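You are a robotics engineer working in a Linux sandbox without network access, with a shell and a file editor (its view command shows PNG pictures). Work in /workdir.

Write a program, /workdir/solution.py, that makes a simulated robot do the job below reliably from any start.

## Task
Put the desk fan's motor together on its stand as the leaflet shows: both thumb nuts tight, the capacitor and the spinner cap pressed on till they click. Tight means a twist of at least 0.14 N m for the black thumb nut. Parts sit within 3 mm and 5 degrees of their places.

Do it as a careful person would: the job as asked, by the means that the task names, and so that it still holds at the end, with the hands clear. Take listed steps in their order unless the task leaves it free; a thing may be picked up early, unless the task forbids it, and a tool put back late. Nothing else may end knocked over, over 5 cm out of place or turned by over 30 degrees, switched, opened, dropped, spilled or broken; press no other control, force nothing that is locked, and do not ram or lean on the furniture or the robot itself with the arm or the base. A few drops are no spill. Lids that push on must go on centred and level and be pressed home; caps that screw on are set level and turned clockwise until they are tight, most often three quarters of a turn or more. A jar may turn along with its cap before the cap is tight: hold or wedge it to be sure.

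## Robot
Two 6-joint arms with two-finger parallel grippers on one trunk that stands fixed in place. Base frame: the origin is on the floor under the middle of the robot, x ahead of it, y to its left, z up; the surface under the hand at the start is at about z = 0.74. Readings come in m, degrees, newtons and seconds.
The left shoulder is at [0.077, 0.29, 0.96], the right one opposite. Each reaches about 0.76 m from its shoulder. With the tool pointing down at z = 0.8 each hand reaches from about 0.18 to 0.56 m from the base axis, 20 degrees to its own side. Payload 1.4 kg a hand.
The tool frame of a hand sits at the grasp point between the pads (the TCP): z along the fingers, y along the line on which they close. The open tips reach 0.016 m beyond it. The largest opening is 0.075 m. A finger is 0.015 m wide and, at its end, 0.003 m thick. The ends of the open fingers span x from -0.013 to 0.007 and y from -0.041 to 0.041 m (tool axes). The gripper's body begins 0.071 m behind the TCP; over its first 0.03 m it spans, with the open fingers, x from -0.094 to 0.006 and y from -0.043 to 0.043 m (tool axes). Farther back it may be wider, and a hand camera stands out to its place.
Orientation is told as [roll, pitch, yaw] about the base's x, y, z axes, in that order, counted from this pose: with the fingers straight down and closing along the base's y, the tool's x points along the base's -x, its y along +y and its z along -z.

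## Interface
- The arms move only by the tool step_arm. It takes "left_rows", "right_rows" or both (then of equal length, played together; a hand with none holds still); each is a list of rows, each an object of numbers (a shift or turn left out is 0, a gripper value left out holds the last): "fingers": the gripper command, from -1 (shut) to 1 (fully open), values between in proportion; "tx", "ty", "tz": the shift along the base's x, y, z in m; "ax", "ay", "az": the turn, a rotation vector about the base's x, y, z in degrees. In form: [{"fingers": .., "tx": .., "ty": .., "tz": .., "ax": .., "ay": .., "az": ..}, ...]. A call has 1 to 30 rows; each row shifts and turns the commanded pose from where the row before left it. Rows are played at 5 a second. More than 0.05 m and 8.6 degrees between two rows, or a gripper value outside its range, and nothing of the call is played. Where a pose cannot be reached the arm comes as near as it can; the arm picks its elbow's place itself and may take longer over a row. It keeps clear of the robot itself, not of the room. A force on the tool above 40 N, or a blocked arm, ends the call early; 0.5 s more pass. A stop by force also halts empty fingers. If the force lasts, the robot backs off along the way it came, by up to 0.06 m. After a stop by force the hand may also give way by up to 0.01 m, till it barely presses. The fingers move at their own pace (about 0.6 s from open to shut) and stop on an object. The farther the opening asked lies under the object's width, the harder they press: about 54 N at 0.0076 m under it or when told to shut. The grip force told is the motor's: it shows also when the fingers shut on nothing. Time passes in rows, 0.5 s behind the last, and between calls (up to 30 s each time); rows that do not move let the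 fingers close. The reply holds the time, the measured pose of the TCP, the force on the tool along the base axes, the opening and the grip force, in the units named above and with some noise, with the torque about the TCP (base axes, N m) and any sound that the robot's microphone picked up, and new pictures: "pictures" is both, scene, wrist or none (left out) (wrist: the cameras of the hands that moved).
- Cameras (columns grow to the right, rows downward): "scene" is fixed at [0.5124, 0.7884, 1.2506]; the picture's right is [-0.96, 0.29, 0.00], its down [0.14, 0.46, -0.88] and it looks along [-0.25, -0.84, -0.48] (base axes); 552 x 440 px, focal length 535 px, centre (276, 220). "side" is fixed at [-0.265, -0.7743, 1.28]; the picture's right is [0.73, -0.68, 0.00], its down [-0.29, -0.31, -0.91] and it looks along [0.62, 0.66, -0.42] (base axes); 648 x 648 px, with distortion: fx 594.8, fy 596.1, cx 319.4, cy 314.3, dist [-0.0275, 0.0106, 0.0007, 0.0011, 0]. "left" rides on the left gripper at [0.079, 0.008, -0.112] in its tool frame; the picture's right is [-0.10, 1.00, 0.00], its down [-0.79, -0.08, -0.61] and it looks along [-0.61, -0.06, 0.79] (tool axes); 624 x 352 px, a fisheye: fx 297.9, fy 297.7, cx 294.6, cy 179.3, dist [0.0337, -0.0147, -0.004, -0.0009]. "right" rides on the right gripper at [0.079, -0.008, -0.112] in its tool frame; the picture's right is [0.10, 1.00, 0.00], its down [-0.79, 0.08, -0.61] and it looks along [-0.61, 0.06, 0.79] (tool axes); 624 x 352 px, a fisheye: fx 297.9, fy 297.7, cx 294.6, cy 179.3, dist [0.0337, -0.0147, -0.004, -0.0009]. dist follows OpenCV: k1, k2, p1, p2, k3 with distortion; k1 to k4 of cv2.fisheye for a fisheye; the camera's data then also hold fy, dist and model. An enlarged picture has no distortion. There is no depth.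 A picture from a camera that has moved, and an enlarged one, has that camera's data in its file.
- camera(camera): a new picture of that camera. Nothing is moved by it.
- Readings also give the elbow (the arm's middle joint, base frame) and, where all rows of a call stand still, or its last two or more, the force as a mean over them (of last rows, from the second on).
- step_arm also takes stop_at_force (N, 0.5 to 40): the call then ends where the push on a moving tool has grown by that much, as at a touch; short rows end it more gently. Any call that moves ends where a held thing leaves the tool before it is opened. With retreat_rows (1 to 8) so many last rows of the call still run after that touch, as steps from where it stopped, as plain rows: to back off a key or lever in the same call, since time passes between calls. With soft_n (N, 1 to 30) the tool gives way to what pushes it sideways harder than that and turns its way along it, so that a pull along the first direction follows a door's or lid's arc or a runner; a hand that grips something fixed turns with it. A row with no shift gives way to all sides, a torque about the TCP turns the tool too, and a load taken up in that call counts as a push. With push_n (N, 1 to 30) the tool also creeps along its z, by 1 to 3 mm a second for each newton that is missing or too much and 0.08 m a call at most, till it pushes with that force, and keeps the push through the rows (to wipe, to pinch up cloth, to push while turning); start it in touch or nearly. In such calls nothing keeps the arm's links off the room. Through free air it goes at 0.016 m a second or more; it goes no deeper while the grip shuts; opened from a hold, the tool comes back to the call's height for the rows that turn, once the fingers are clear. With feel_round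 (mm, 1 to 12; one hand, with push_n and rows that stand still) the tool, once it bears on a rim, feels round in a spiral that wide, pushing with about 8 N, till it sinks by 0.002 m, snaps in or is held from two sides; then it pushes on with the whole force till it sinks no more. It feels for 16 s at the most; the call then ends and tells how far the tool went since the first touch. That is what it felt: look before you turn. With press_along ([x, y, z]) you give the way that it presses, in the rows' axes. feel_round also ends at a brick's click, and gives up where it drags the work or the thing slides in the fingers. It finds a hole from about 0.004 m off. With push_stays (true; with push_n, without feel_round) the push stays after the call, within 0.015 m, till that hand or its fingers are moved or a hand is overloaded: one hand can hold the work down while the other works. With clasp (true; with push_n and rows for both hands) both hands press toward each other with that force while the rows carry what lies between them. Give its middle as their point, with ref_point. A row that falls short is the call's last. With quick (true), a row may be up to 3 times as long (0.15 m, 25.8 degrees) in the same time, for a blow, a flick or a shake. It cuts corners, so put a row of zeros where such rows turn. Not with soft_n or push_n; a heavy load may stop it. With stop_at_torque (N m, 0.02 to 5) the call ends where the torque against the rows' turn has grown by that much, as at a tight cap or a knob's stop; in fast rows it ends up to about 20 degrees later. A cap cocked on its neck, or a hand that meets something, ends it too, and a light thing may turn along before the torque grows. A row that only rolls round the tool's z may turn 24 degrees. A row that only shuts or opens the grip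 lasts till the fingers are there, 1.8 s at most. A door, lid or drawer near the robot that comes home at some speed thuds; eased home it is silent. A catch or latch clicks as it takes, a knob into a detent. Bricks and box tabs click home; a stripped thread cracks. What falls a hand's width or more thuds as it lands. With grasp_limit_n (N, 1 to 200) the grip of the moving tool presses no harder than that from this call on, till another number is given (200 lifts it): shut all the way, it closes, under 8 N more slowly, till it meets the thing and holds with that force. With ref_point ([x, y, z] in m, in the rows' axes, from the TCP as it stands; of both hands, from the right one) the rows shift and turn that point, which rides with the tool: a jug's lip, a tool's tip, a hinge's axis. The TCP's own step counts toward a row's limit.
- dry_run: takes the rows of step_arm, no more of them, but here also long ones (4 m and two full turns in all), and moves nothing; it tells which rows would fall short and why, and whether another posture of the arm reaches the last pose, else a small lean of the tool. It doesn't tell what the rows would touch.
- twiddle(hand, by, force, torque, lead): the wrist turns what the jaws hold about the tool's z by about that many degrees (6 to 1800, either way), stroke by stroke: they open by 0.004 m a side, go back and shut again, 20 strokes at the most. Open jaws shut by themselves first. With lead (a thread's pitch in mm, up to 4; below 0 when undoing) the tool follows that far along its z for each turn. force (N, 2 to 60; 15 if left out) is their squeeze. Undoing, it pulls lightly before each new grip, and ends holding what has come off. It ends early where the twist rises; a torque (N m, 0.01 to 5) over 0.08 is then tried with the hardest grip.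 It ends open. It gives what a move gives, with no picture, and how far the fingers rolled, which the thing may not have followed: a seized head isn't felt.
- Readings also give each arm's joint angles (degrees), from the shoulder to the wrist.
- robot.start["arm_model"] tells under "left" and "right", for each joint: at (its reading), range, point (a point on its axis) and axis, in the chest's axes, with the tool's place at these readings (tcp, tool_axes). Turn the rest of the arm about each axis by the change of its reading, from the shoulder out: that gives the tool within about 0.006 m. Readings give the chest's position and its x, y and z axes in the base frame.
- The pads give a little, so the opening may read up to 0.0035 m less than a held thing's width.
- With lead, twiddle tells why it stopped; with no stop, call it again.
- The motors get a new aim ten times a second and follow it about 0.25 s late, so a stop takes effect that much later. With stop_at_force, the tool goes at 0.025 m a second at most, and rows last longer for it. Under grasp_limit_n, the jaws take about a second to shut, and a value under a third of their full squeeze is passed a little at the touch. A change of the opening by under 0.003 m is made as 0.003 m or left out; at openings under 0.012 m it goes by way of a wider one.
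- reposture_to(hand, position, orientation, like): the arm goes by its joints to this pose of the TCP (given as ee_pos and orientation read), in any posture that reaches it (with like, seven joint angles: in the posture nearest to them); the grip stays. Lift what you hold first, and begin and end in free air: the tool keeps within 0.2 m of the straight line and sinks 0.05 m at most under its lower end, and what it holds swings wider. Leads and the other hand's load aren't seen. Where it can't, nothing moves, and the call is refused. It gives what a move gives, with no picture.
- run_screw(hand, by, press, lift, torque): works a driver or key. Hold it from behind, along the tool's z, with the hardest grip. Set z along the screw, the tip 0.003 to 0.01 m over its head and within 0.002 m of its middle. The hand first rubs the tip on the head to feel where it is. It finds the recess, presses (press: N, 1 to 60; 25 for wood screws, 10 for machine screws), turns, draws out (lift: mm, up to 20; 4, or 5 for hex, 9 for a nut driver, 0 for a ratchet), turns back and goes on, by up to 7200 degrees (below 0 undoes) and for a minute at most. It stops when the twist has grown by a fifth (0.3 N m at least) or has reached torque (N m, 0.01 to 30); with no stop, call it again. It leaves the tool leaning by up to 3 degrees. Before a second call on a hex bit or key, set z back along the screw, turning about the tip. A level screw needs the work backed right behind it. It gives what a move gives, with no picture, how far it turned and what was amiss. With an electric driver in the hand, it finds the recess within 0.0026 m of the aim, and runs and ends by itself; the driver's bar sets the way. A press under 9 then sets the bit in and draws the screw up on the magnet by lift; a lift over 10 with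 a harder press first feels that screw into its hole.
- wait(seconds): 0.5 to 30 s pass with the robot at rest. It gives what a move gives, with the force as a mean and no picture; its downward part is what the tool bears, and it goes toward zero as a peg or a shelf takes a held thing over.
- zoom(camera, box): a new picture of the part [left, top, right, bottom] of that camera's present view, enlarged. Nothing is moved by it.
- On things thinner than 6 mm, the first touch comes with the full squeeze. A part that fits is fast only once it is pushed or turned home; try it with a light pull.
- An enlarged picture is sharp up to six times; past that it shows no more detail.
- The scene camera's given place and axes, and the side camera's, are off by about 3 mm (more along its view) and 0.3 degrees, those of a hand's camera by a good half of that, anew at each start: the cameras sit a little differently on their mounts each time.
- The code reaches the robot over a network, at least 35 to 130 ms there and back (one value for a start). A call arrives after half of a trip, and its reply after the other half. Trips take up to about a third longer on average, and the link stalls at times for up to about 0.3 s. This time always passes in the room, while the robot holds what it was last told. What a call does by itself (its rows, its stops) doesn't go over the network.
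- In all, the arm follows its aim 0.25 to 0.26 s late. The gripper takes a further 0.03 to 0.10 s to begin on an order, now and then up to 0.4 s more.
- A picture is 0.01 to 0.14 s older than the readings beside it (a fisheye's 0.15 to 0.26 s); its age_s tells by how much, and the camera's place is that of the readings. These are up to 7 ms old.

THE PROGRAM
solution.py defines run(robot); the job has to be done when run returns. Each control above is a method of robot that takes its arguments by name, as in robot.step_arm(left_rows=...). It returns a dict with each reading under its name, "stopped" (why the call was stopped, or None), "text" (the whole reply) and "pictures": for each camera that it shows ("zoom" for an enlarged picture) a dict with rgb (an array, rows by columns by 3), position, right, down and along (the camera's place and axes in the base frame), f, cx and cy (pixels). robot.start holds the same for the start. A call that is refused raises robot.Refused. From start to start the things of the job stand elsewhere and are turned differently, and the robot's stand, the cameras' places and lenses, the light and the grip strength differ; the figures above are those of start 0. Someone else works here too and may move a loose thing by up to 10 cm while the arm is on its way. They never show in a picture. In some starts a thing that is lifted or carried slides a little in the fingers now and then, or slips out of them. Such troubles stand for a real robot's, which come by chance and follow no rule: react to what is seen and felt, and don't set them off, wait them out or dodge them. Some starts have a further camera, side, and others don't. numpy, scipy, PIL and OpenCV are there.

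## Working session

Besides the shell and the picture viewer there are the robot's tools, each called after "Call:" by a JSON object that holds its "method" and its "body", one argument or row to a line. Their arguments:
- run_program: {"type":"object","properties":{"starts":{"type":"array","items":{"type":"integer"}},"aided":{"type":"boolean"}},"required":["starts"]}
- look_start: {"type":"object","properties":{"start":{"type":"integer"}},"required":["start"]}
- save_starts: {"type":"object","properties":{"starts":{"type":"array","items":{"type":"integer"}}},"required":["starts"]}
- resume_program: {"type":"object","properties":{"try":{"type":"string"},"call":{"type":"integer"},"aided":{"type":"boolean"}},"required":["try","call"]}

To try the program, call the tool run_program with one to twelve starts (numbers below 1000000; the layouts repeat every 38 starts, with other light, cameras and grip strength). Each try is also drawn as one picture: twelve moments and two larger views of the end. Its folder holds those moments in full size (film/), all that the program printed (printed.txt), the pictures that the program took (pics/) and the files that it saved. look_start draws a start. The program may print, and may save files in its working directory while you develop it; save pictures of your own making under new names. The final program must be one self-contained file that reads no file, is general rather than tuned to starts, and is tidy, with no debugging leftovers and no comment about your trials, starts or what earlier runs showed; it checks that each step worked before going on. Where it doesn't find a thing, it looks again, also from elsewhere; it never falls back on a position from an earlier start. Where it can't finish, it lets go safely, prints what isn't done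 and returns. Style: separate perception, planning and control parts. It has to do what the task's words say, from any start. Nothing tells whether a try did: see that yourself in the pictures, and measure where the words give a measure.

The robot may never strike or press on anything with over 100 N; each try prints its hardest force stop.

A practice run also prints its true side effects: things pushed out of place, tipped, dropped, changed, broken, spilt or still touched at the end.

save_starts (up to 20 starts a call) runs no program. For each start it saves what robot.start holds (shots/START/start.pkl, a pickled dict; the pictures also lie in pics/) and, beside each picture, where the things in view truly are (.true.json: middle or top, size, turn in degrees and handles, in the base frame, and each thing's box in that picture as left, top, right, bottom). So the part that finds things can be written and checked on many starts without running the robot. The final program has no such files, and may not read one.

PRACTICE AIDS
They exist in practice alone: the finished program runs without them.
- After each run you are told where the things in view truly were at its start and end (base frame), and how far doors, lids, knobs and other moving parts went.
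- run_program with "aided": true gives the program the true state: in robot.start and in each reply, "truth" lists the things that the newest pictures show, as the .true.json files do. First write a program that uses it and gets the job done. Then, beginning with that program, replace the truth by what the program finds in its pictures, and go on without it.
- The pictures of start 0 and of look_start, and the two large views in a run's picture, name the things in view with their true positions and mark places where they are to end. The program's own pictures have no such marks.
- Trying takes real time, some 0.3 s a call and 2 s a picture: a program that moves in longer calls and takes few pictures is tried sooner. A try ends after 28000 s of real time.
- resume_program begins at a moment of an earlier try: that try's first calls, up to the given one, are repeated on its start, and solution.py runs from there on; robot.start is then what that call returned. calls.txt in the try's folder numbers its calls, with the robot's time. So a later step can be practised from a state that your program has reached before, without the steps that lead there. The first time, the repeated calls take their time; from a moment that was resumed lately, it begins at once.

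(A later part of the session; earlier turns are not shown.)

```bash
cd /workdir; cat src/60_arm.py src/65_seat.py src/70_job.py
```

```text
# ======================================================================================
# Control
# ======================================================================================

STIFFNESS = np.array([80.0, 80.0, 80.0, 10.0, 10.0, 10.0])
STICKING = np.radians([0.19, 0.6, 0.33, 0.15, 0.26, 0.2])
HAIR, SCATTER = np.radians(0.06), np.radians(0.2)
LONGEST_ROW, WIDEST_TURN = 0.045, np.radians(7.8)


class Blocked(Exception):
    """An arm could not go where it was sent."""


class Setback(Exception):
    """A step has not worked out and has to be begun anew."""


class Arm:
    """Moves one arm. Its joints are springs (N m a radian) that stick, so the aim is kept ahead of each
    joint by what it sticks and by what it gives under the load. The aim itself cannot be read: it is
    reckoned from the rows and put right by how far the joints miss their goals in free air."""

    def __init__(self, robot, hand, planner):
        self.robot, self.hand, self.planner = robot, hand, planner
        self.aim, self.aim_doubt = hand.q.copy(), np.full(6, SCATTER ** 2)
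        self.sticking = STICKING.copy()
        self.text = ""

    def take(self, reply, passed=()):
        """Takes in the readings of a reply; passed are the postures on the way there."""
        hand = self.hand
        q = hand.chain.solve(read_pose(reply, hand.side))
        for motion in np.diff([hand.q, *passed, q], axis=0):
            hand.model.follow(motion)
        hand.q, hand.gap, self.text = q, reply[hand.side + "_finger_gap"], reply["text"]
        return reply

    def lose_aim(self):
        self.aim, self.aim_doubt = self.hand.q.copy(), np.full(6, np.radians(1) ** 2)

    def step(self, rows, passed=(), **options):
        return self.take(self.robot.step_arm(**{self.hand.side + "_rows": rows}, **options), passed)

    def _send(self, aims, passed=(), opening=None, quick=False):
        """Takes the aim through these postures, one a row."""
        poses, rows = self.hand.chain.forward(np.vstack([self.aim, *aims])), []
        for twist in map(twist_between, poses, poses[1:]):
            size = max(np.linalg.norm(twist[:3]) / 0.049, np.linalg.norm(twist[3:]) / np.radians(8.5))
            count = 1 + int(size / (3 if quick else 1))
            values = np.r_[twist[:3], np.degrees(twist[3:])] / count
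            rows += [dict(zip(("tx", "ty", "tz", "ax", "ay", "az"), values.tolist())) for _ in range(count)]
        rows.append({})
        if opening is not None:
            rows[0]["fingers"] = 2 * opening / WIDEST - 1
        heard = ""
        for first in range(0, len(rows), 30):
            reply = self.step(rows[first:first + 30], passed[first:first + 30][:-2], **({'quick': True} if quick else {}))
            self.text = heard = heard + self.text
            if reply["stopped"] or "out of reach" in reply["text"]:
                self.lose_aim()
                raise Blocked("the arm was stopped")
        self.aim = aims[-1].copy()

    def _give(self, q, push=0.0):
        """How far the joints give when the tool bears its load and pushes: by a force, or so many newtons down."""
        load = self.hand.load
        T, points, axes = self.hand.chain.frames(q)
        point = carry(T @ load.local, load.shape.centre * UP) if load else carry(T, (0, 0, 0.016))
        force = (load.kind.weight if load else 0) * UP + (push if np.ndim(push) else -push * UP)
        return np.cross(axes, point - points) @ force / STIFFNESS

    def play(self, postures, opening=None, push=None, quick=False):
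        """Goes through the postures, one a row; with a push (N, downward), it may be in touch."""
        hand = self.hand
        at, way, aims = hand.q, np.zeros(6), []
        for q in postures:
            moves = np.abs(q - at) > HAIR
            way, at = np.where(moves, np.sign(q - at), way), np.where(moves, q, at)
            aims.append(q + way * self.sticking + self._give(q, 0 if push is None else push))
            aims[-1][0] += abs(way[0]) * (way[0] * hand.model.BACKLASH - hand.model.trail)
        goal = aims[-1] - way * self.sticking - self._give(postures[-1])
        self._send(aims, postures if len(postures) > 4 else (), opening, quick)
        if push is None:
            miss = goal - hand.q
            gain = np.maximum(self.aim_doubt / (self.aim_doubt + SCATTER ** 2), 1 - 2 * SCATTER / (np.abs(miss) + 1e-9))
            self.aim -= gain * miss
            self.aim_doubt = self.aim_doubt * (1 - np.abs(way) * gain) + (SCATTER / 5) ** 2
            self.sticking = np.clip(self.sticking + 0.05 * way * np.clip(miss, -SCATTER, SCATTER), 0.7 * STICKING, 1.4 * STICKING)

    def postures(self, poses):
        postures = self.hand.model.solve(np.asarray(poses))
        if np.any(self.hand.chain.slack(postures) < 0):
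            raise Blocked("out of reach")
        return postures

    def glide(self, T, step=10 * MM, **options):
        """Goes along the straight line to a pose of the tool."""
        start = self.hand.pose
        twist = twist_between(start, T)
        count = 1 + int(max(np.linalg.norm(twist[:3]) / step, np.linalg.norm(twist[3:]) / np.radians(4)))
        self.play(self.postures([nudged(start, twist * k / count) for k in range(1, count + 1)]), **options)

    def settle(self, T, tolerance, point=(0, 0, 0.01), tries=4):
        """Corrects until the point (in the tool's frame) is where the pose T would have it."""
        for _ in range(tries):
            if np.linalg.norm((carry(self.hand.pose, point) - carry(T, point)) * (1, 1, 0.7)) < tolerance:
                break
            self.glide(T)

    def travel(self, T, opening=None):
        """Goes to a pose of the tool on a way that is clear of everything."""
        hand = self.hand
        route = self.planner.route(hand, self.postures(T), max(hand.gap, opening or 0))
        if not route:
            raise Blocked("no clear way")
        path, room = route
        poses = hand.chain.forward(path)
        twists = np.array(list(map(twist_between, poses, poses[1:])))
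        pace = np.clip(0.2 + room[1:] / (1.5 * TRAVEL_MARGIN), 0.25, 1)
        rows = np.maximum(np.linalg.norm(twists[:, :3], axis=1) / LONGEST_ROW,
                          np.linalg.norm(twists[:, 3:], axis=1) / WIDEST_TURN) / pace
        clock = np.r_[0, np.cumsum(rows + 1e-6)]
        ticks = np.linspace(0, max(clock[-1] - 0.3, 0), 1 + int(np.ceil(clock[-1])))[1:].tolist() + [clock[-1]]
        self.play(np.array([np.interp(ticks, clock, joint) for joint in path.T]).T, opening)

    def press(self, q, newtons):
        """Pushes straight down from the posture q, by 3 N more with each row."""
        aim = q + self._give(q, newtons)
        count = 1 + int(np.abs(aim - self.aim).max() / np.abs(self._give(q, 3) - self._give(q)).max())
        self._send(np.linspace(self.aim, aim, count + 1)[1:])

    def relax(self):
        """Takes the aim back to where the arm is, so that it neither bears nor presses."""
        self._send(np.linspace(self.aim, self.hand.q, 2 + int(np.abs(self.aim - self.hand.q).max() / 0.04))[1:])

    def open(self, opening):
        self.step([{"fingers": 2 * opening / WIDEST - 1}])

    def shut(self, newtons):
        self.step([{"fingers": -1.0}], grasp_limit_n=newtons)
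class Seating:
    """Brings the thing in a hand down onto its seat on the stand."""

    def __init__(self, arm, eyes, seat, guide):
        """The guide is the part, if any, into which or onto which the thing goes first."""
        self.arm, self.eyes, self.seat, self.guide = arm, eyes, seat, guide
        self.hand, self.thing, self.stand = arm.hand, arm.hand.load, eyes.world.stand
        self.mouth = self.thing.kind.mouth
        self.placed = None

    def choose(self, T):
        """Fixes which way round the thing goes, from the tool's pose at the seat."""
        wanted = inverse(self.stand.pose @ self.seat) @ T @ self.thing.local
        self.placed = self.seat @ min(self.thing.kind.alike, key=lambda way: np.abs(way - wanted).sum())

    def goal(self, height):
        """The tool's pose with the thing at this height over its seat."""
        T = raised(self.placed, height)
        if self.guide:
            origin, axis = self.guide.local[:3, 3], self.guide.local[:3, 2]
            level = carry(self.guide.local, self.guide.shape.hull)[:, 2].max()
            aside = (origin + axis * (level - origin[2]) / axis[2]) * (1, 1, 0)
            T = shifted(T, aside * np.clip(2 * height / self.mouth - 0.5, 0, 1))
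        return self.stand.pose @ T @ inverse(self.thing.local)

    def height(self):
        here = inverse(self.stand.pose) @ self.thing.pose
        return (carry(here, self.thing.shape.centre) - carry(self.placed, self.thing.shape.centre))[2]

    def look(self):
        if not self.eyes.measure(self.hand, self.stand):
            raise Setback("the stand is not where it was")
        if self.guide:
            self.eyes.measure(self.hand, self.guide)
        if not self.eyes.measure(self.hand, self.thing):
            raise Setback("it has slid in the fingers")

    def stir(self, widest, rocking):
        """Rubs the thing lightly round on what it has met, in a spiral, and rocks it by so many degrees."""
        height, steps = self.height() - 0.5 * MM, np.arange(27)
        T, pivot = self.goal(height), carry(self.stand.pose @ raised(self.placed, height), self.thing.shape.centre * UP)
        spiral = np.linspace(0.2, 1, 27) * widest * np.exp(1j * (0.8 * steps + self.eyes.random.uniform(0, 7)))
        cone = np.radians(rocking) * np.minimum(np.minimum(steps + 1, 26 - steps) / 3, 1) * np.exp(0.55j * steps)
        poses = [pose(pivot + (a.real, a.imag, 0), turn((b.real, b.imag, 0))) @ pose(-pivot) @ T
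                 for a, b in zip(spiral, cone)]
        self.arm.play(self.arm.postures([*poses, raised(T, -1.5 * MM)]), push=0.9)

    def sink(self, low):
        """Lowers the thing to a height over its seat; tells whether it got there."""
        while self.height() > low + 2 * MM:
            before = self.height()
            target = max(min(before - (4 if before > self.mouth - 4 * MM else 14) * MM, self.mouth - 2.5 * MM), low - MM)
            self.arm.glide(self.goal(target), 6 * MM, push=1.0)
            if self.height() > target + 2 * MM + 0.25 * (before - target - 5 * MM) and self.height() > low + 2 * MM:
                before = self.height()
                self.stir(*((4.4 * MM, 0) if before > self.mouth - 4 * MM else (1.5 * MM, 4)))
                if self.height() > before - 1.5 * MM:
                    return False
        return True

    def lower(self, low=0.0):
        arm = self.arm
        arm.travel(self.goal(self.mouth + 14 * MM))
        for attempt in range(8):
            if attempt % 2 == 0:
                self.look()
            arm.glide(self.goal(self.mouth + 3 * MM), 6 * MM)
            arm.settle(self.goal(self.mouth + 3 * MM), 1.1 * MM, self.thing.local[:3, 3], 3)
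            if self.sink(low):
                return
            arm.glide(self.goal(self.mouth + 5 * MM), 6 * MM, push=0.0)
        raise Setback("it does not go in")
# ======================================================================================
# The job
# ======================================================================================

class Job:
    def __init__(self, robot):
        self.robot = robot
        self.world = World(robot.start)
        self.eyes = Eyes(robot, self.world)
        self.planner = Planner(self.world)
        self.arms = [Arm(robot, hand, self.planner) for hand in self.world.hands]
        self.parked = set()

    def use(self, arm):
        """Gets the other arm out of the way."""
        self.parked.discard(arm)
        for other in set(self.arms) - self.parked - {arm}:
            side = np.sign(other.hand.base[1])
            other.travel(pose((0.27, 0.44 * side, 0.97), tool_rotation(20 * side)))
            self.parked.add(other)

    def rest_flat(self, thing):
        """Takes in that a thing stands flat on the table or a board, if it looks so."""
        T = thing.pose
        levels = [level for level in (TABLE, BOARD_TOP) if abs(T[2, 3] - level) < 3.5 * MM]
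        if levels and tilt_of(T) < 3:
            flat = pose((*T[:2, 3], levels[0]), swing(T[:3, 2], UP) @ T[:3, :3])
            self.world.observe(thing, ROOM, flat, np.linalg.inv(doubt_of((1, 1, 0.3 * MM), 0.2, 1000)))

    def take(self, arm, thing, onward, newtons):
        hand = arm.hand
        for _ in range(3):
            grasp = self.planner.picks(hand, thing, onward)
            if grasp is None:
                raise Setback("no grasp")
            hold = inverse(thing.pose) @ grasp.pose
            arm.travel(backed_off(grasp.pose, APPROACH), grasp.opening)
            if not self.eyes.measure(hand, thing):
                raise Setback("not there")
            self.rest_flat(thing)
            change = twist_between(grasp.pose, thing.pose @ hold)
            if np.linalg.norm(change[:3]) < 4 * MM and np.linalg.norm(change[3:]) < np.radians(3):
                break
        T = thing.pose @ hold; grasp.seen = grasp.pose @ inverse(hold)
        arm.glide(backed_off(T, 0.6 * APPROACH))
        arm.glide(T, 6 * MM)
        arm.settle(T, 0.8 * MM)
        arm.shut(newtons)
        if not grasp.width - 5 * MM < hand.gap < grasp.width + 2 * MM:
            raise Setback("missed")
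        T, pad = thing.pose, carry(hand.pose, (0, 0, 10 * MM))
        across = hand.pose[:3, 1]
        T = pose(pad, swing(T[:3, :3] @ hold[:3, 1], across)) @ pose(-pad) @ T
        T = shifted(T, across * ((pad - carry(T, thing.shape.centre * UP)) @ across))
        self.world.place(thing, hand, T, doubt_of((1.2 * MM, 0.5 * MM, 1.0 * MM), (1.5, 3), 1.5, hand.pose[:3, :3]))
        hand.load = thing
        return grasp

    def let_go(self, arm, parent, opening):
        hand, thing = arm.hand, arm.hand.load
        T = thing.pose
        arm.open(opening)
        hand.load = None
        self.world.place(thing, parent, T, doubt_of(1.0 * MM, 1.5))
```

```bash
cd /workdir; cat dev/harness.py; cat dev/x3.py; cat dev/rec.py dev/lib.py dev/t_plan.py dev/t_reach.py dev/mont.py; ls dev shots runs
```

```text
# ---------------- development harness ----------------
import os, pickle, time, traceback, sys
np.set_printoptions(precision=2, suppress=True, linewidth=220)
SC = np.r_[[1000] * 3, [57.3] * 3]
NAMES = {STAND: 'blue motor stand', SMALL_BOARD: 'small fan parts board', LARGE_BOARD: 'large fan parts board', BUSH: 'bronze bush', STATOR: 'wound stator', ROTOR: 'rotor with its shaft', COLLAR: 'red fibre collar', SHELL: 'front motor shell', NUT: 'black thumb nut', CAPACITOR: 'yellow run capacitor', BLADE: 'teal fan blade', CAP: 'white spinner cap'}
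class Dev:
    n = 0; pics = 0; log = None; t0 = time.time(); truth = []; sim = 0
def say(*a):
    if Dev.log is None: Dev.log = open('dev.txt', 'w')
    print('[%d %.0f]' % (Dev.n, Dev.sim), *a, file=Dev.log, flush=True)
class Logged:
    def __init__(s, robot): s._r = robot; s.start = robot.start; s.Refused = robot.Refused; Dev.truth = robot.start.get('truth', [])
    def __getattr__(s, name):
        def call(**kw):
            Dev.n += 1
            rep = getattr(s._r, name)(**kw)
            if rep.get('truth'): Dev.truth = rep['truth']
            if 'time_s' in rep:
                Dev.sim = rep['time_s']
                h = 'left' if 'left_rows' in kw or kw.get('hand') == 'left' else 'right'
                std = ('time_s', 'left_', 'right_', 'chest', 'left joints', 'right joints', 'truth')
                ex = [l[:260] for l in rep['text'].split('\n') if l and not l.startswith(std)]
                rows = kw.get(h + '_rows', [])
                say('  ', name[:4], h[0], len(rows), {k: v for k, v in kw.items() if 'rows' not in k} or '', np.round(np.array(rep[h + '_ee_pos']) * 1000, 1), 'F', rep[h + '_force'], 'M', rep[h + '_moment'], 'g %.1f' % (rep[h + '_finger_gap'] * 1000), rep['stopped'] or '', ex or '')
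            return rep
        return call
def overlay(pic, shape, T, others, name, k=1):
    im = pic.rgb.copy(); o = Outline(pic, shape, T, others, most=1500)
    if len(o.index):
        for u, q in zip(o.pixels, o.support()):
            cv2.circle(im, tuple(int(x) for x in u * 16), 9, (0, 255, 0) if q > 0.4 else (255, 0, 255), -1, cv2.LINE_AA, 4)
    Dev.pics += 1; os.makedirs('ov', exist_ok=True)
    cv2.putText(im, '%d %s' % (Dev.n, name), (4, 18), 0, 0.6, (255, 255, 0), 2)
    cv2.imwrite('ov/%03d_%03d.jpg' % (Dev.n, Dev.pics), im[..., ::-1])
_match = Eyes.match
def match(self, picture, thing):
    t = time.process_time(); fit = _match(self, picture, thing)
    say('match', thing.kind.name, 'score %.2f share %.2f' % (fit.score, fit.share), 'inn', twist_between(thing.pose, fit.pose) * SC, 'sd', np.sqrt(np.diag(self.world.doubt(thing, picture.hand))) * SC, 't %.1f' % (time.process_time() - t))
    overlay(picture, thing.shape, fit.pose, self.world.bodies(thing), '%s %.2f' % (thing.kind.name, fit.score))
    return fit
Eyes.match = match
_identify = Eyes.identify
def identify(self, picture, thing, *a, **k):
    t = time.process_time(); fits = _identify(self, picture, thing, *a, **k)
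    say('identify', thing.kind.name, [('%.2f' % f.score, round(tilt_of(f.pose))) for f in fits], 't %.1f' % (time.process_time() - t))
    if fits: overlay(picture, thing.shape, fits[0].pose, self.world.bodies(thing), 'id %s %.2f' % (thing.kind.name, fits[0].score))
    return fits
Eyes.identify = identify
_glide = Arm.glide
def glide(self, T, *a, **k):
    e0 = twist_between(self.hand.pose, T); q0 = self.hand.q; ok = _glide(self, T, *a, **k)
    say('     glide', e0[:3] * 1000, '->', twist_between(T, self.hand.pose) * SC, 'lag', np.degrees(self.aim - self.hand.q), k.get('push', ''))
    return ok
Arm.glide = glide
def tell(s, tag):
    T = inverse(s.stand.pose @ s.placed) @ s.thing.pose
    say('OFFSET', s.thing.kind.name, tag, (inverse(s.stand.pose) @ s.thing.pose - s.placed)[:3, 3] * 1000, 'mouth %.0f tilt %.2f spin %.2f' % (s.mouth * 1000, tilt_of(T), heading(T[:3, 0])), 'goal', (s.goal(s.height()) - s.hand.pose)[:2, 3] * 1000)
def _told(name):
    f = getattr(Seating, name)
    def g(self, *a, **k):
        if name != 'look': tell(self, 'before ' + name)
        r = f(self, *a, **k); tell(self, 'after ' + name); return r
    setattr(Seating, name, g)
for n_ in ('look', 'stir', 'sink'): _told(n_)
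def truths(kind): return [t for t in Dev.truth if t['name'] == NAMES[kind]]
def tell_truth(*kinds):
    for kind in kinds:
        for t in truths(kind): say('TRUE', kind.name, t['centre'], 'yaw', t.get('yaw'), 'tilt', t.get('tilt'), t['foot_top_z'])
def snapshot(job, name):
    w = job.world; items = [ROOM] + w.hands + w.things
    d = dict(n=Dev.n, P=w.covariance, parked=[a in job.parked for a in job.arms], fixtures=[(s.corners, T) for s, T in w.fixtures[1:]], extra=getattr(job, 'extra', None),
             start={k: v for k, v in Dev.start.items()},
             hands=[dict(errors=h.model.errors, trail=h.model.trail, mount=h.mount, q=h.q, gap=h.gap, qs=h.q_when_seen, load=h.load and items.index(h.load), aim=a.aim, ad=a.aim_doubt, st=a.sticking) for h, a in zip(w.hands, job.arms)],
             things=[(items.index(t.parent), t.local) for t in w.things])
    pickle.dump(d, open('ck_%s.pkl' % name, 'wb')); say('CHECKPOINT', name, 'call', Dev.n)
def begin(robot, ck=None):
    robot = Logged(robot)
    if ck is None:
        Dev.start = robot.start; return Job(robot)
    d = pickle.load(open(ck, 'rb')); Dev.start = robot.start = d['start']; Dev.n = d['n']; job = Job(robot); w = job.world; items = [ROOM] + w.hands + w.things
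    w.covariance = d['P']; job.parked = {a for a, p in zip(job.arms, d['parked']) if p}; job.extra = d['extra']
    w.fixtures[1:] = [(Shape([Solid(c / MM, weight=0, spacing=10)], 10 * MM), T) for c, T in d['fixtures']]
    for h, a, x in zip(w.hands, job.arms, d['hands']):
        h.model.errors, h.model.trail, h.mount, h.q, h.gap, h.q_when_seen, a.aim = x['errors'], x['trail'], x['mount'], x['q'], x['gap'], x['qs'], x['aim']
        a.aim_doubt, a.sticking = x['ad'], x['st']
        h.load = x['load'] and items[x['load']]
    for t, (p, local) in zip(w.things, d['things']): t.parent, t.local = items[p], local
    return job
def aided_survey(job):
    w, e = job.world, job.eyes
    for kind in NAMES:
        for th, t in zip(w.of_kind(kind), truths(kind)):
            R = yawed(t.get('yaw', 0) + (90 if 'board' in kind.name else 0)); T = pose(np.array(t['centre']) - R @ kind.shape.centre, R); flat = 'board' in kind.name or kind is STAND
            if flat: T[2, 3] = TABLE
            w.place(th, ROOM, T, doubt_of((.004, .004, .0001), .02, 2) if flat else doubt_of(.003, 8, 5))
    x = w.boards[0].pose[0, 3]
    w.fixtures.append((Shape([Solid([(x * 1000 + a, y, z) for a, z in ((165, 740), (165, 860), (330, 1020), (450, 1020), (450, 740)) for y in (-500, 500)], weight=0, spacing=10)], 10 * MM), np.eye(4)))
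    for arm in job.arms:
        h = arm.hand; old = h.mount; f = e.calibrate(e.wide(h)); say('mount', f.score, twist_between(old, h.mount) * SC)
    for arm in job.arms[::-1]:
        h = arm.hand; side = np.sign(h.base[1]); job.use(arm)
        for yaw, lean, at in ((-25, -5, (0.30, 0.12, 0.96)), (30, 5, (0.36, 0.2, 0.94))):
            arm.travel(pose((at[0] + (x - 0.36) / 2, at[1] * side, at[2]), tool_rotation(yaw * side, lean)))
            p = e.wide(h)
            for th in (w.stand, w.boards[int(side < 0)]): e.measure(h, th, p)
            e.measure(h, w.stand)
def aided_identify(job, arm, thing):
    h = arm.hand; c = thing.centre; out = unit((c - h.base) * (1, 1, 0)); job.use(arm)
    T = pose(c - 0.03 * out + UP * 0.11, tool_rotation(heading(out), 10))
    for back in sorted(np.arange(-0.1, 0.2, 0.01), key=abs):
        if np.isfinite(job.planner.strain(h, shifted(T, -back * out))): break
    arm.travel(shifted(T, -back * out))
    p = job.eyes.zoom(h, [c], thing.shape.radius + 8 * MM); f = job.eyes.identify(p, thing, c, 6 * MM)[0]
    job.world.place(thing, ROOM, f.pose, doubt_of(10 * MM, 20)); job.eyes.accept(p, thing, f); job.rest_flat(thing)
    say('identified', thing.kind.name, thing.centre * 1000, tilt_of(thing.pose)); tell_truth(thing.kind)
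def guarded(body):
    def run(robot):
        try: body(robot)
        except Exception: say(traceback.format_exc()); print(traceback.format_exc()[-900:])
        print('calls', Dev.n, 'sim', Dev.sim, 'real %.0f cpu %.0f' % (time.time() - Dev.t0, time.process_time()))
    return run
@guarded
def run(robot):
    job = begin(robot); w, e, P = job.world, job.eyes, job.planner; rec = []
    def keep(tag, p): rec.append(dict(tag=tag, side=p.hand.side, rgb=p.rgb, q=p.hand.q, gap=p.hand.gap, trail=p.hand.model.trail, oq=[h.q for h in w.hands], truth=Dev.truth)); return p
    for kind in (STAND, SMALL_BOARD, LARGE_BOARD):
        th, t = w.of_kind(kind)[0], truths(kind)[0]
        R = yawed(t.get('yaw', 0) + (90 if 'board' in kind.name else 0)); T = pose(np.array(t['centre']) - R @ kind.shape.centre, R); T[2, 3] = TABLE
        w.place(th, ROOM, T, doubt_of((.001, .001, .0001), .02, 0.5))
    w.fixtures.append((Shape([box((150, 900), (-700, 500), (740, 865), weight=0, spacing=50)], 50 * MM), np.eye(4)))
    w.fixtures.append((Shape([Solid([(360 + a, y, z) for a, z in ((165, 740), (165, 860), (330, 1020), (450, 1020), (450, 740)) for y in (-500, 500)], weight=0, spacing=10)], 10 * MM), np.eye(4)))
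    for h in w.hands:
        f = e.calibrate(e.adopt(h, robot.start['pictures'][h.side])); say('mount', f.score)
    for arm in job.arms[::-1]:
        h = arm.hand; side = np.sign(h.base[1]); job.use(arm); board = w.boards[int(side < 0)]
        ends = sorted((carry(board.pose, (x, 0, .01)) for x in (-.075, .075)), key=lambda p: p[0])
        for tag, point, d in (('mid', (0.44, 0, 0.76), 0.36), ('side', (0.43, 0.28 * side, 0.75), 0.36), ('near', ends[0], 0.3), ('far', ends[1], 0.3)):
            T = P.view(h, np.array(point), d); say(tag, T[:3, 3], steepness(T), heading(-T[:3, 0]))
            arm.travel(T); p = keep(tag, e.wide(h))
            for th in (w.stand, board): e.measure(h, th, p)
            if tag == 'mid': e.measure(h, w.stand)
            rec[-1]['pose'] = e.aligned(p).pose; rec[-1]['tool'] = h.pose
            if tag in ('near', 'far'):
                for t in list(rec[-1]['truth']):
                    kind = [k for k, n in NAMES.items() if n == t['name']]
                    c = np.array(t['centre'])
                    if kind and kind[0].seats and np.sign(c[1] - w.stand.centre[1]) == side and np.argmin([np.linalg.norm(c - x) for x in ends]) == (tag == 'far'):
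                        z = e.zoom(h, [c], kind[0].shape.radius + 12 * MM)
                        if z: rec.append(dict(tag='zoom', side=h.side, rgb=z.rgb, pose=z.pose, focal=z.focal, centre=z.centre, tool=h.pose, gap=h.gap, what=t))
    pickle.dump(dict(rec=rec, start={k: v for k, v in robot.start.items()}, mounts=[h.mount for h in w.hands], errors=[h.model.errors for h in w.hands], big=[t.pose for t in w.things[:3]]), open('rec.pkl', 'wb'))
from lib import *
STARTS=[1,3,4,5,6,8,17,20,21,24,34,35]
NAMES={STAND:'blue motor stand',SMALL_BOARD:'small fan parts board',LARGE_BOARD:'large fan parts board',BUSH:'bronze bush',STATOR:'wound stator',ROTOR:'rotor with its shaft',COLLAR:'red fibre collar',SHELL:'front motor shell',NUT:'black thumb nut',CAPACITOR:'yellow run capacitor',BLADE:'teal fan blade',CAP:'white spinner cap'}
KIND={v:k for k,v in NAMES.items()}
def load(s):
    d=pickle.load(open(f'/workdir/runs/029_start{s}/rec.pkl','rb')); w=World(d['start'])
    for h,m,e in zip(w.hands,d['mounts'],d['errors']): h.mount=m; h.model.errors=e
    for t,T in zip(w.things,d['big']): w.place(t,ROOM,T,doubt_of(.001,.3))
    truth={}
    for r in d['rec']:
        h=w.hands[r['side']=='right']; data=dict(d['start']['pictures'][r['side']]); data['rgb']=r['rgb']
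        if r['tag']=='zoom':
            data.update(f=r['focal'][0],fy=r['focal'][1],cx=r['centre'][0]+.5,cy=r['centre'][1]+.5,model=None,dist=np.zeros(5))
        else:
            for t in r['truth']: truth[(t['name'],tuple(t['centre']))]=t
        p=Picture(data); p.pose=r['pose']; p.hand=h; p.tool=r['tool']; p.blockers=[(hand_shape(r['gap']),r['tool'])]; r['pic']=p
    return w,d['rec'],list(truth.values()),d
if __name__=='__main__':
    rows=[]
    for s in (3,6,20):
        w,rec,truth,d=load(s); ims=[r['rgb'] for r in rec if r['tag']!='zoom']
        rows+=[np.hstack(ims[:4]),np.hstack(ims[4:])]
    Image.fromarray(np.vstack(rows)).resize((1872,1584)).save('/workdir/v/a.png')
import glob,json,os,sys,pickle
import numpy as np, cv2
from PIL import Image
np.set_printoptions(precision=4,suppress=True,linewidth=200)
for f in sorted(glob.glob('/workdir/src/*.py')): exec(compile(open(f).read(),f,'exec'),globals())
sys.path.insert(0,'/workdir/dev')
from mont import mont
def loadpic(f):
    f=f.replace('.png','')
    d=json.load(open(f+'.json')); d['rgb']=np.array(Image.open(f+'.png').convert('RGB')); p=Picture(d); p.name=f; return p
def draw(pic,items,k=1,crop=None):
    im=cv2.resize(pic.rgb,None,fx=k,fy=k,interpolation=cv2.INTER_CUBIC); allp=[]
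    for shape,T,*oth in items:
        o=Outline(pic,shape,T,oth[0] if oth else (),most=5000)
        if len(o.index)==0: continue
        s=o.support(); allp.append(o.pixels)
        for u,q in zip(o.pixels,s):
            cv2.circle(im,tuple(int(x) for x in ((u+0.5)*k-0.5)*16),10,(0,255,0) if q>0.4 else (255,0,255),-1,cv2.LINE_AA,4)
    if crop and allp:
        a=np.vstack(allp)*k; c=(a.min(0)+a.max(0))/2; w=int((a.max(0)-a.min(0)).max()/2+crop)
        im=cv2.getRectSubPix(im,(2*w,2*w),tuple(float(x) for x in c.round()+0.5))
    return im
from lib import *
from t_reach import truth
import time
NAMES={STAND:'blue motor stand',SMALL_BOARD:'small fan parts board',LARGE_BOARD:'large fan parts board',BUSH:'bronze bush',STATOR:'wound stator',ROTOR:'rotor with its shaft',COLLAR:'red fibre collar',SHELL:'front motor shell',NUT:'black thumb nut',CAPACITOR:'yellow run capacitor',BLADE:'teal fan blade',CAP:'white spinner cap'}
def setup(s):
    st=pickle.load(open(f'/workdir/shots/{s}/start.pkl','rb')); w=World(st); g=truth(s)
    for kind,n in NAMES.items():
        for th,t in zip(w.of_kind(kind),g(n)):
            R=yawed(t.get('yaw',0)+(90 if 'board' in n else 0)); c=np.array(t['centre'])
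            T=pose(c-R@kind.shape.centre,R)
            if 'board' in n or kind is STAND: T[2,3]=TABLE
            w.place(th,ROOM,T,doubt_of(.001,1))
    return w
if __name__=='__main__':
    print({k.name:len(k.shape.probes) for k in NAMES},len(hand_shape(.02).probes),len(hand_shape(.02).hull),{k.name:len(k.shape.hull) for k in NAMES})
    w=setup(0); P=Planner(w)
    for th in w.parts:
        h=w.hands[int(th.centre[1]<0)]; t=time.time(); seat=th.kind.seats[0]
        r=P.picks(h,th,lambda load,width:P.seating(h,th,seat,load,width))
        print(th.kind.name,round(time.time()-t,2),r and (round(r.cost,2),steepness(r.pose).round(),r.opening,(inverse(r.pose)@th.pose)[:3,3]*1000))
        if r:
            t=time.time(); ro=P.route(h,h.model.solve(backed_off(r.pose,APPROACH)),r.opening); print('   route',ro and (len(ro[0]),ro[1].min()),round(time.time()-t,2))
from lib import *
def truth(s):
    T={}
    for f in sorted(glob.glob(f'/workdir/shots/{s}/pics/*.true.json')):
        j=json.load(open(f)); j=[v for v in j.values() if isinstance(v,list) and v and isinstance(v[0],dict)][0]
        for t in j: T[(t['name'],tuple(t['centre']))]=t
    return lambda n:[t for (k,_),t in T.items() if k==n]
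if __name__=='__main__':
  for s in range(0,38,2):
    g=truth(s); st=g('blue motor stand')[0]; o=np.array(st['centre'])-yawed(st['yaw'])@[0.0125,0,0]
    print(s,o[:2].round(2),*[(g(n)[0]['centre'],g(n)[0].get('yaw')) if g(n) else None for n in('small fan parts board','large fan parts board','fan motor leaflet','red t-shirt')])
  for n in('small fan parts board','large fan parts board','fan motor leaflet','red t-shirt','rotor with its shaft'): print(g(n)[0])
import sys
from PIL import Image, ImageDraw
def mont(files,out,cols,w=None,labels=None):
    ims=[Image.open(f).convert('RGB') if isinstance(f,str) else (f if isinstance(f,Image.Image) else Image.fromarray(f)) for f in files]
    if w: ims=[i.resize((w,int(i.height*w/i.width)),Image.LANCZOS) for i in ims]
    W=max(i.width for i in ims);H=max(i.height for i in ims)
    rows=(len(ims)+cols-1)//cols
    M=Image.new('RGB',(W*cols,H*rows))
    d=ImageDraw.Draw(M)
    for k,i in enumerate(ims):
        M.paste(i,((k%cols)*W,(k//cols)*H))
        l=labels[k] if labels else (files[k].split('/')[-1] if isinstance(files[k],str) else str(k))
        d.rectangle([(k%cols)*W,(k//cols)*H,(k%cols)*W+6*len(l)+4,(k//cols)*H+12],fill=(0,0,0))
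        d.text(((k%cols)*W+2,(k//cols)*H),l,fill=(255,255,0))
    M.save(out)
if __name__=='__main__':
    mont(sys.argv[4:],sys.argv[1],int(sys.argv[2]),int(sys.argv[3]) or None)
dev:
ba.py
base.py
blade.pkl
bush.pkl
c1.py
cal1.py
cal2.py
cal3.py
cal4.py
cal_0.pkl
cal_12.pkl
cal_17.pkl
cal_2.pkl
cal_34.pkl
cal_6.pkl
capac.pkl
collar.pkl
e1.py
e2.py
e3.py
e4.py
err0.py
finger.pkl
finger2.pkl
finger3.pkl
fric2.py
harness.py
hub.pkl
ins.py
kin0.py
lib.py
m2.py
m3.py
m4.py
m_blade.py
m_cap.py
m_finger.py
m_finger0.py
m_finger2.py
m_parts.py
m_stand.py
m_stand2.py
mont.py
nut.pkl
p1.py
rec.py
rotor.pkl
shell.pkl
showlog.py
stand.pkl
stand2.pkl
stator.pkl
summ.py
summ.txt
summ2.py
t_cal.py
t_ekf.py
t_kin.py
t_kp.py
t_plan.py
t_reach.py
t_scale.py
t_self.py
t_show.py
t_show2.py
t_tab.py
tri.py
x1.py
x2.py
x3.py
x4.py
x5.py
x6.py
x7.py

runs:
003_start0
004_start0
005_start0
006_start4
007_start0
007_start12
007_start17
007_start2
007_start34
007_start6
008_start0
009_start0
010_start0
011_start0
011_start12
011_start6
012_start25
012_start31
013_start12
013_start31
014_start12
014_start31
015_start31
016_start31
017_start31
017_start34
018_start31
019_start31
020_start31
021_start31
022_start31
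023_start31
024_start31
025_start0
025_start34
026_start0
027_start0
028_start0
029_start1
029_start17
029_start20
029_start21
029_start24
029_start3
029_start34
029_start35
029_start4
029_start5
029_start6
029_start8

shots:
0
1
10
11
12
13
14
15
16
17
18
19
2
20
21
22
23
24
25
26
27
28
29
3
30
31
32
33
34
35
36
37
4
5
6
7
8
9
```

```bash
cd /workdir; cat dev/ins.py; echo ------; cat dev/x5.py; echo ------; cat dev/x6.py; echo -----; cat dev/x7.py; echo ----; cat dev/x4.py; echo ----; cat dev/x2.py
```

```text
def fetch(job, arm, thing, seat, newtons=50, short=0.0, steepest=40, guide=None):
    w, e, P, h = job.world, job.eyes, job.planner, arm.hand
    for k in range(3):
        t = min(truths(thing.kind), key=lambda t: np.linalg.norm(t['centre'] - thing.centre), default=None)
        if t: w.place(thing, ROOM, pose(np.array(t['centre']) - thing.shape.centre), doubt_of(.003, 8, 5))
        aided_identify(job, arm, thing)
        if thing.kind is NUT and thing.pose[2, 2] < 0: w.place(thing, ROOM, thing.pose @ NUT.flip, doubt_of(.001, 2))
        try: g = job.take(arm, thing, lambda load, width: P.seating(h, thing, seat, load, width, steepest, short), newtons); break
        except Setback as x:
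            say('SETBACK', x); arm.open(0.05); arm.glide(raised(h.pose, 0.08)); e.wide(h)
    say('grasp', thing.kind.name, g.cost, steepness(g.pose), thing.local[:3, 3] * 1000)
    r = P.seating(h, thing, seat, inverse(g.pose) @ g.seen, g.width, steepest + 3, short)
    arm.glide(raised(h.pose, 40 * MM)); e.measure(h, thing)
    r = P.seating(h, thing, seat, thing.local, g.width, steepest + 3, short) or r
    s = Seating(arm, e, seat, guide); s.choose(r.pose); s.opening = r.opening
    return s
def release(job, s):
    w, e, h, arm, thing = job.world, job.eyes, s.hand, s.arm, s.thing
    z = s.height(); arm.relax(); tell(s, 'relaxed'); job.let_go(arm, w.stand, s.opening)
    w.place(thing, w.stand, raised(w.stand.pose @ s.placed, z * (thing.kind in (NUT, CAP, CAPACITOR))), doubt_of((.0007, .0007, .0015), 1.5))
    arm.glide(raised(h.pose, s.mouth + 15 * MM)); e.measure(h, w.stand); e.measure(h, thing); tell(s, 'released'); tell_truth(thing.kind, STAND)
------
@guarded
def run(robot):
    job = begin(robot); w, e, P = job.world, job.eyes, job.planner; L, R = job.arms; out = []; rng = np.random.default_rng(0)
    aided_survey(job); h = L.hand; board = w.boards[0]
    def rec(tag):
        r = L.step([{}] * 4); out.append((tag, h.q, L.aim.copy(), np.r_[r['left_force'], r['left_moment']]))
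    spots = [carry(board.pose, (x, y, 0.008)) for x in np.arange(-.08, .01, .01) for y in np.arange(-.04, .05, .01)]
    spots = [pose(c + UP * 0.03, tool_rotation(0)) for c in spots]; room = gaps(np.array(spots), bare_hand(0.01), P.obstacles(board), 0.05); T = spots[int(np.argmax(room))]
    L.travel(raised(T, 0.06), 0.02); L.open(0.0); rec('free')
    for k in range(14):
        L.play([h.q + rng.normal(size=6) * np.radians([2, 1, 1, 2, 3, 4])]); rec('free')
    L.glide(T); L.glide(raised(T, -0.014)); q = h.q
    def aim(a): rows = L._rows(np.linspace(L.aim, a, 5)[1:]); L.aim = a; L.step(rows)
    Tq, pts, axes = h.chain.frames(q); tip = carry(Tq, (0, 0, 0.016)); J = np.cross(axes, tip - pts)
    K = np.array([80, 80, 80, 40, 10, 10.])
    for F in ((0, 0, -4), (0, 0, -8), (0, 0, -14), (3, 0, -14), (-3, 0, -14), (0, 3, -14), (0, -3, -14), (0, 0, -22), (0, 0, -28), (0, 0, -10), (0, 0, 0)):
        aim(q + J @ np.array(F) / K); rec(F); say('want', F, 'moved', (carry(h.chain.forward(h.q), (0, 0, .016)) - tip) * 1000, np.degrees(h.q - q))
    L.glide(raised(T, 0.03)); pickle.dump(out, open('out.pkl', 'wb'))
------
exec(open('/workdir/dev/ins.py').read())
@guarded
def run(robot):
    job = begin(robot, '/workdir/runs/014_start31/ck_over_bush.pkl'); w, e, P = job.world, job.eyes, job.planner; L, R = job.arms
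    rng = np.random.default_rng(0)
    arm = L; h = arm.hand; th = w.of_kind(BUSH)[0]; seat = BUSH.seats[0]
    alike = pose(rotation=yawed(heading(offset(job, th, seat)[:3, 0])))
    if th.pose[2, 2] < 0: alike = alike @ BUSH.flip
    goal = lambda z: raised(w.stand.pose @ seat @ pose((-.0006, .0002, 0)) @ alike, z) @ inverse(th.local)
    m = 4.7 * MM
    for k in range(20):
        a = rng.uniform(0, 6.3); off = np.array([np.cos(a), np.sin(a), 0]) * 1.6 * MM
        g = lambda z: shifted(goal(z), off)
        arm.glide(g(m + 3 * MM)); arm.settle(g(m + 3 * MM), 1.2 * MM, th.local[:3, 3], 2)
        arm.glide(g(m - 1 * MM), push=1.0); tell(job, th, seat, 'PECK %d' % k)
        z = offset(job, th, seat)[2, 3]
        if z > m - 1.5 * MM:
            if k % 4 == 3:
                r = arm.step([{}] * 5, push_n=4, feel_round=4, press_along=[0, 0, -1]); tell(job, th, seat, '   FEEL'); arm.lose_aim()
                if not r['stopped']: arm.glide(raised(h.pose, 25 * MM))
            else:
                n = np.arange(27); rad = (0.7 + (3.0, 3.0, 4.5)[k % 4] * n / 26) * MM; push = (1.0, 2.0, 2.0)[k % 4]
                ps = [shifted(g(z - 0.5 * MM), rr * np.array([np.cos(i * 0.8), np.sin(i * 0.8), 0])) for i, rr in zip(n, rad)]
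                arm.play(arm.postures(ps + [g(z - 1 * MM)]), push=push); tell(job, th, seat, '   STIR %d' % (k % 4))
        arm.glide(raised(h.pose, 10 * MM))
-----
@guarded
def run(robot):
    job = begin(robot); h = job.world.hands[0]; T0 = h.chain.forward(h.q); out = []
    def rows_of(poses):
        return [dict(zip(("tx", "ty", "tz", "ax", "ay", "az"), np.r_[t[:3], np.degrees(t[3:])].tolist())) for t in map(twist_between, poses, poses[1:])]
    for az, z, yaw, lean in itertools.product((-60, -25, 10), (0.77, 0.83, 0.89, 0.95), (0, 45, -45, 90, -90), (0, -25, 25)):
        d = yawed(az)[:, 0]
        poses = [pose(np.r_[h.base[:2], z] + d * r, tool_rotation(az + yaw, lean)) for r in np.arange(0.36, 0.085, -0.01)]
        poses = [T for T in poses if h.chain.slack(h.chain.solve(T)) > 1]
        if not poses: continue
        rep = job.robot._r.dry_run(left_rows=rows_of([T0] + poses))
        out.append((az, z, yaw, lean, poses, rep['text']))
        if len(out) < 6: say(rep['text'], rep.keys())
    pickle.dump(out, open('out.pkl', 'wb'))
----
@guarded
def run(robot):
    job = begin(robot); w, e, P = job.world, job.eyes, job.planner; L, R = job.arms
    old = [h.mount for h in w.hands]; cal = Eyes.calibrate
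    def calibrate(self, hand):
        cal(self, hand); hand.mount = hand.told_mount; p = self.wide(hand); p.blockers = []
        fit = fit_edges([p], hand_shape(hand.gap), hand.pose, 5 * MM, (hand.pose, np.linalg.inv(doubt_of(2 * MM, 0.15)))); hand.mount = inverse(fit.pose) @ p.pose; return fit
    Eyes.calibrate = calibrate
    aided_survey(job); rec = []; rng = np.random.default_rng(1)
    def keep(p): return dict(rgb=p.rgb, pose=e.aligned(p).pose, focal=p.focal, centre=p.centre, tool=p.hand.pose, gap=p.hand.gap)
    for th in w.parts:
        if th.kind.tumbles and truths(th.kind)[0]['tilt'] > 2 and th.kind is not NUT: continue
        arm = job.arms[int(th.centre[1] < 0)]; h = arm.hand; job.use(arm); c = th.centre; out = heading(c - h.base); board = w.boards[job.arms.index(arm)]
        for dist, yaw, lean in ((0.11, 0, 10), (0.05, 50, 5), (0.04, -50, 15)):
            T = backed_off(pose(c + UP * th.shape.radius * (th.kind is ROTOR), tool_rotation(out + yaw, lean)), dist)
            if not np.isfinite(P.strain(h, T)) or gaps(T[None], bare_hand(h.gap), P.obstacles(), 0.02)[0] < 0.01: continue
            try: arm.travel(T)
            except Blocked: continue
            p = e.wide(h); e.measure(h, board, p); e.measure(h, w.stand, p)
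            p = e.zoom(h, [c], th.shape.radius + 6 * MM); f = e.identify(p, th, c, 8 * MM)[0]
            rec.append(dict(kind=th.kind.name, fit=f.pose, score=f.score, pic=keep(p), truth=min(truths(th.kind), key=lambda t: np.linalg.norm(t['centre'] - c))))
            say('REC', th.kind.name, f.pose[:3, 3] * 1000, tilt_of(f.pose), rec[-1]['truth']['centre'], rec[-1]['truth']['foot_top_z'])
    pickle.dump(rec, open('rec.pkl', 'wb'))
    for arm in job.arms:
        h = arm.hand; job.use(arm); board = w.boards[job.arms.index(arm)]
        spots = [carry(board.pose, (x, y, 0.008)) for x in np.arange(-.08, .01, .01) for y in np.arange(-.04, .05, .01)]
        spots = [pose(c + UP * 0.03, tool_rotation(0)) for c in spots]; room = gaps(np.array(spots), bare_hand(0.01), P.obstacles(board), 0.05); T = spots[int(np.argmax(room))]
        arm.travel(raised(T, 0.02), 0.02); arm.open(0.0); p = e.wide(h); e.measure(h, board, p); e.measure(h, w.stand, p); arm.glide(raised(T, -0.006))
        for k in range(7):
            arm.step([{'tz': -0.003}, {}, {}]); say('TOUCH', carry(h.pose, (0.001, 0, 0.016)) * 1000)
        arm.step([{'tz': 0.021}]); arm.glide(raised(T, 0.03))
        for g in (0.02, 0.04, 0.075):
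            arm.open(g); e.zoom(h, carry(h.pose, [(0.007, s * (g / 2 + .005), z) for s in (1, -1) for z in (0.016, 0)]), 8 * MM)
----
@guarded
def run(robot):
    job = begin(robot, '/workdir/runs/008_start0/ck_moved.pkl'); w, e, P = job.world, job.eyes, job.planner; L, R = job.arms
    out = []
    def go(tag, rows):
        r = L.step(rows); out.append((tag, rows, L.hand.q, r['left_ee_pos'], r['left_orientation'], r['left_joint angles'], r['time_s']))
    for k in range(3): go('zero', [{}])
    for k in range(8): go('tiny', [{'tz': 1e-6}])
    for k in range(16): go('az+', [{'az': 0.06}])
    for k in range(16): go('z-', [{'tz': -0.0004}])
    for k in range(14): go('x+', [{'tx': 0.0004}])
    for k in range(14): go('x-', [{'tx': -0.0004}] )
    for k in range(8): go('x-4', [{'tx': -0.0001}] * 4)
    for k in range(8): go('y', [{'ty': 0.005 * (-1) ** k}])
    for k in range(8): go('y5', [{'ty': 0.001 * (-1) ** k}] * 5)
    pickle.dump(out, open('out.pkl', 'wb'))
```

```bash
cd /workdir; python3 dev/rec.py
```

```text
(no output)
```

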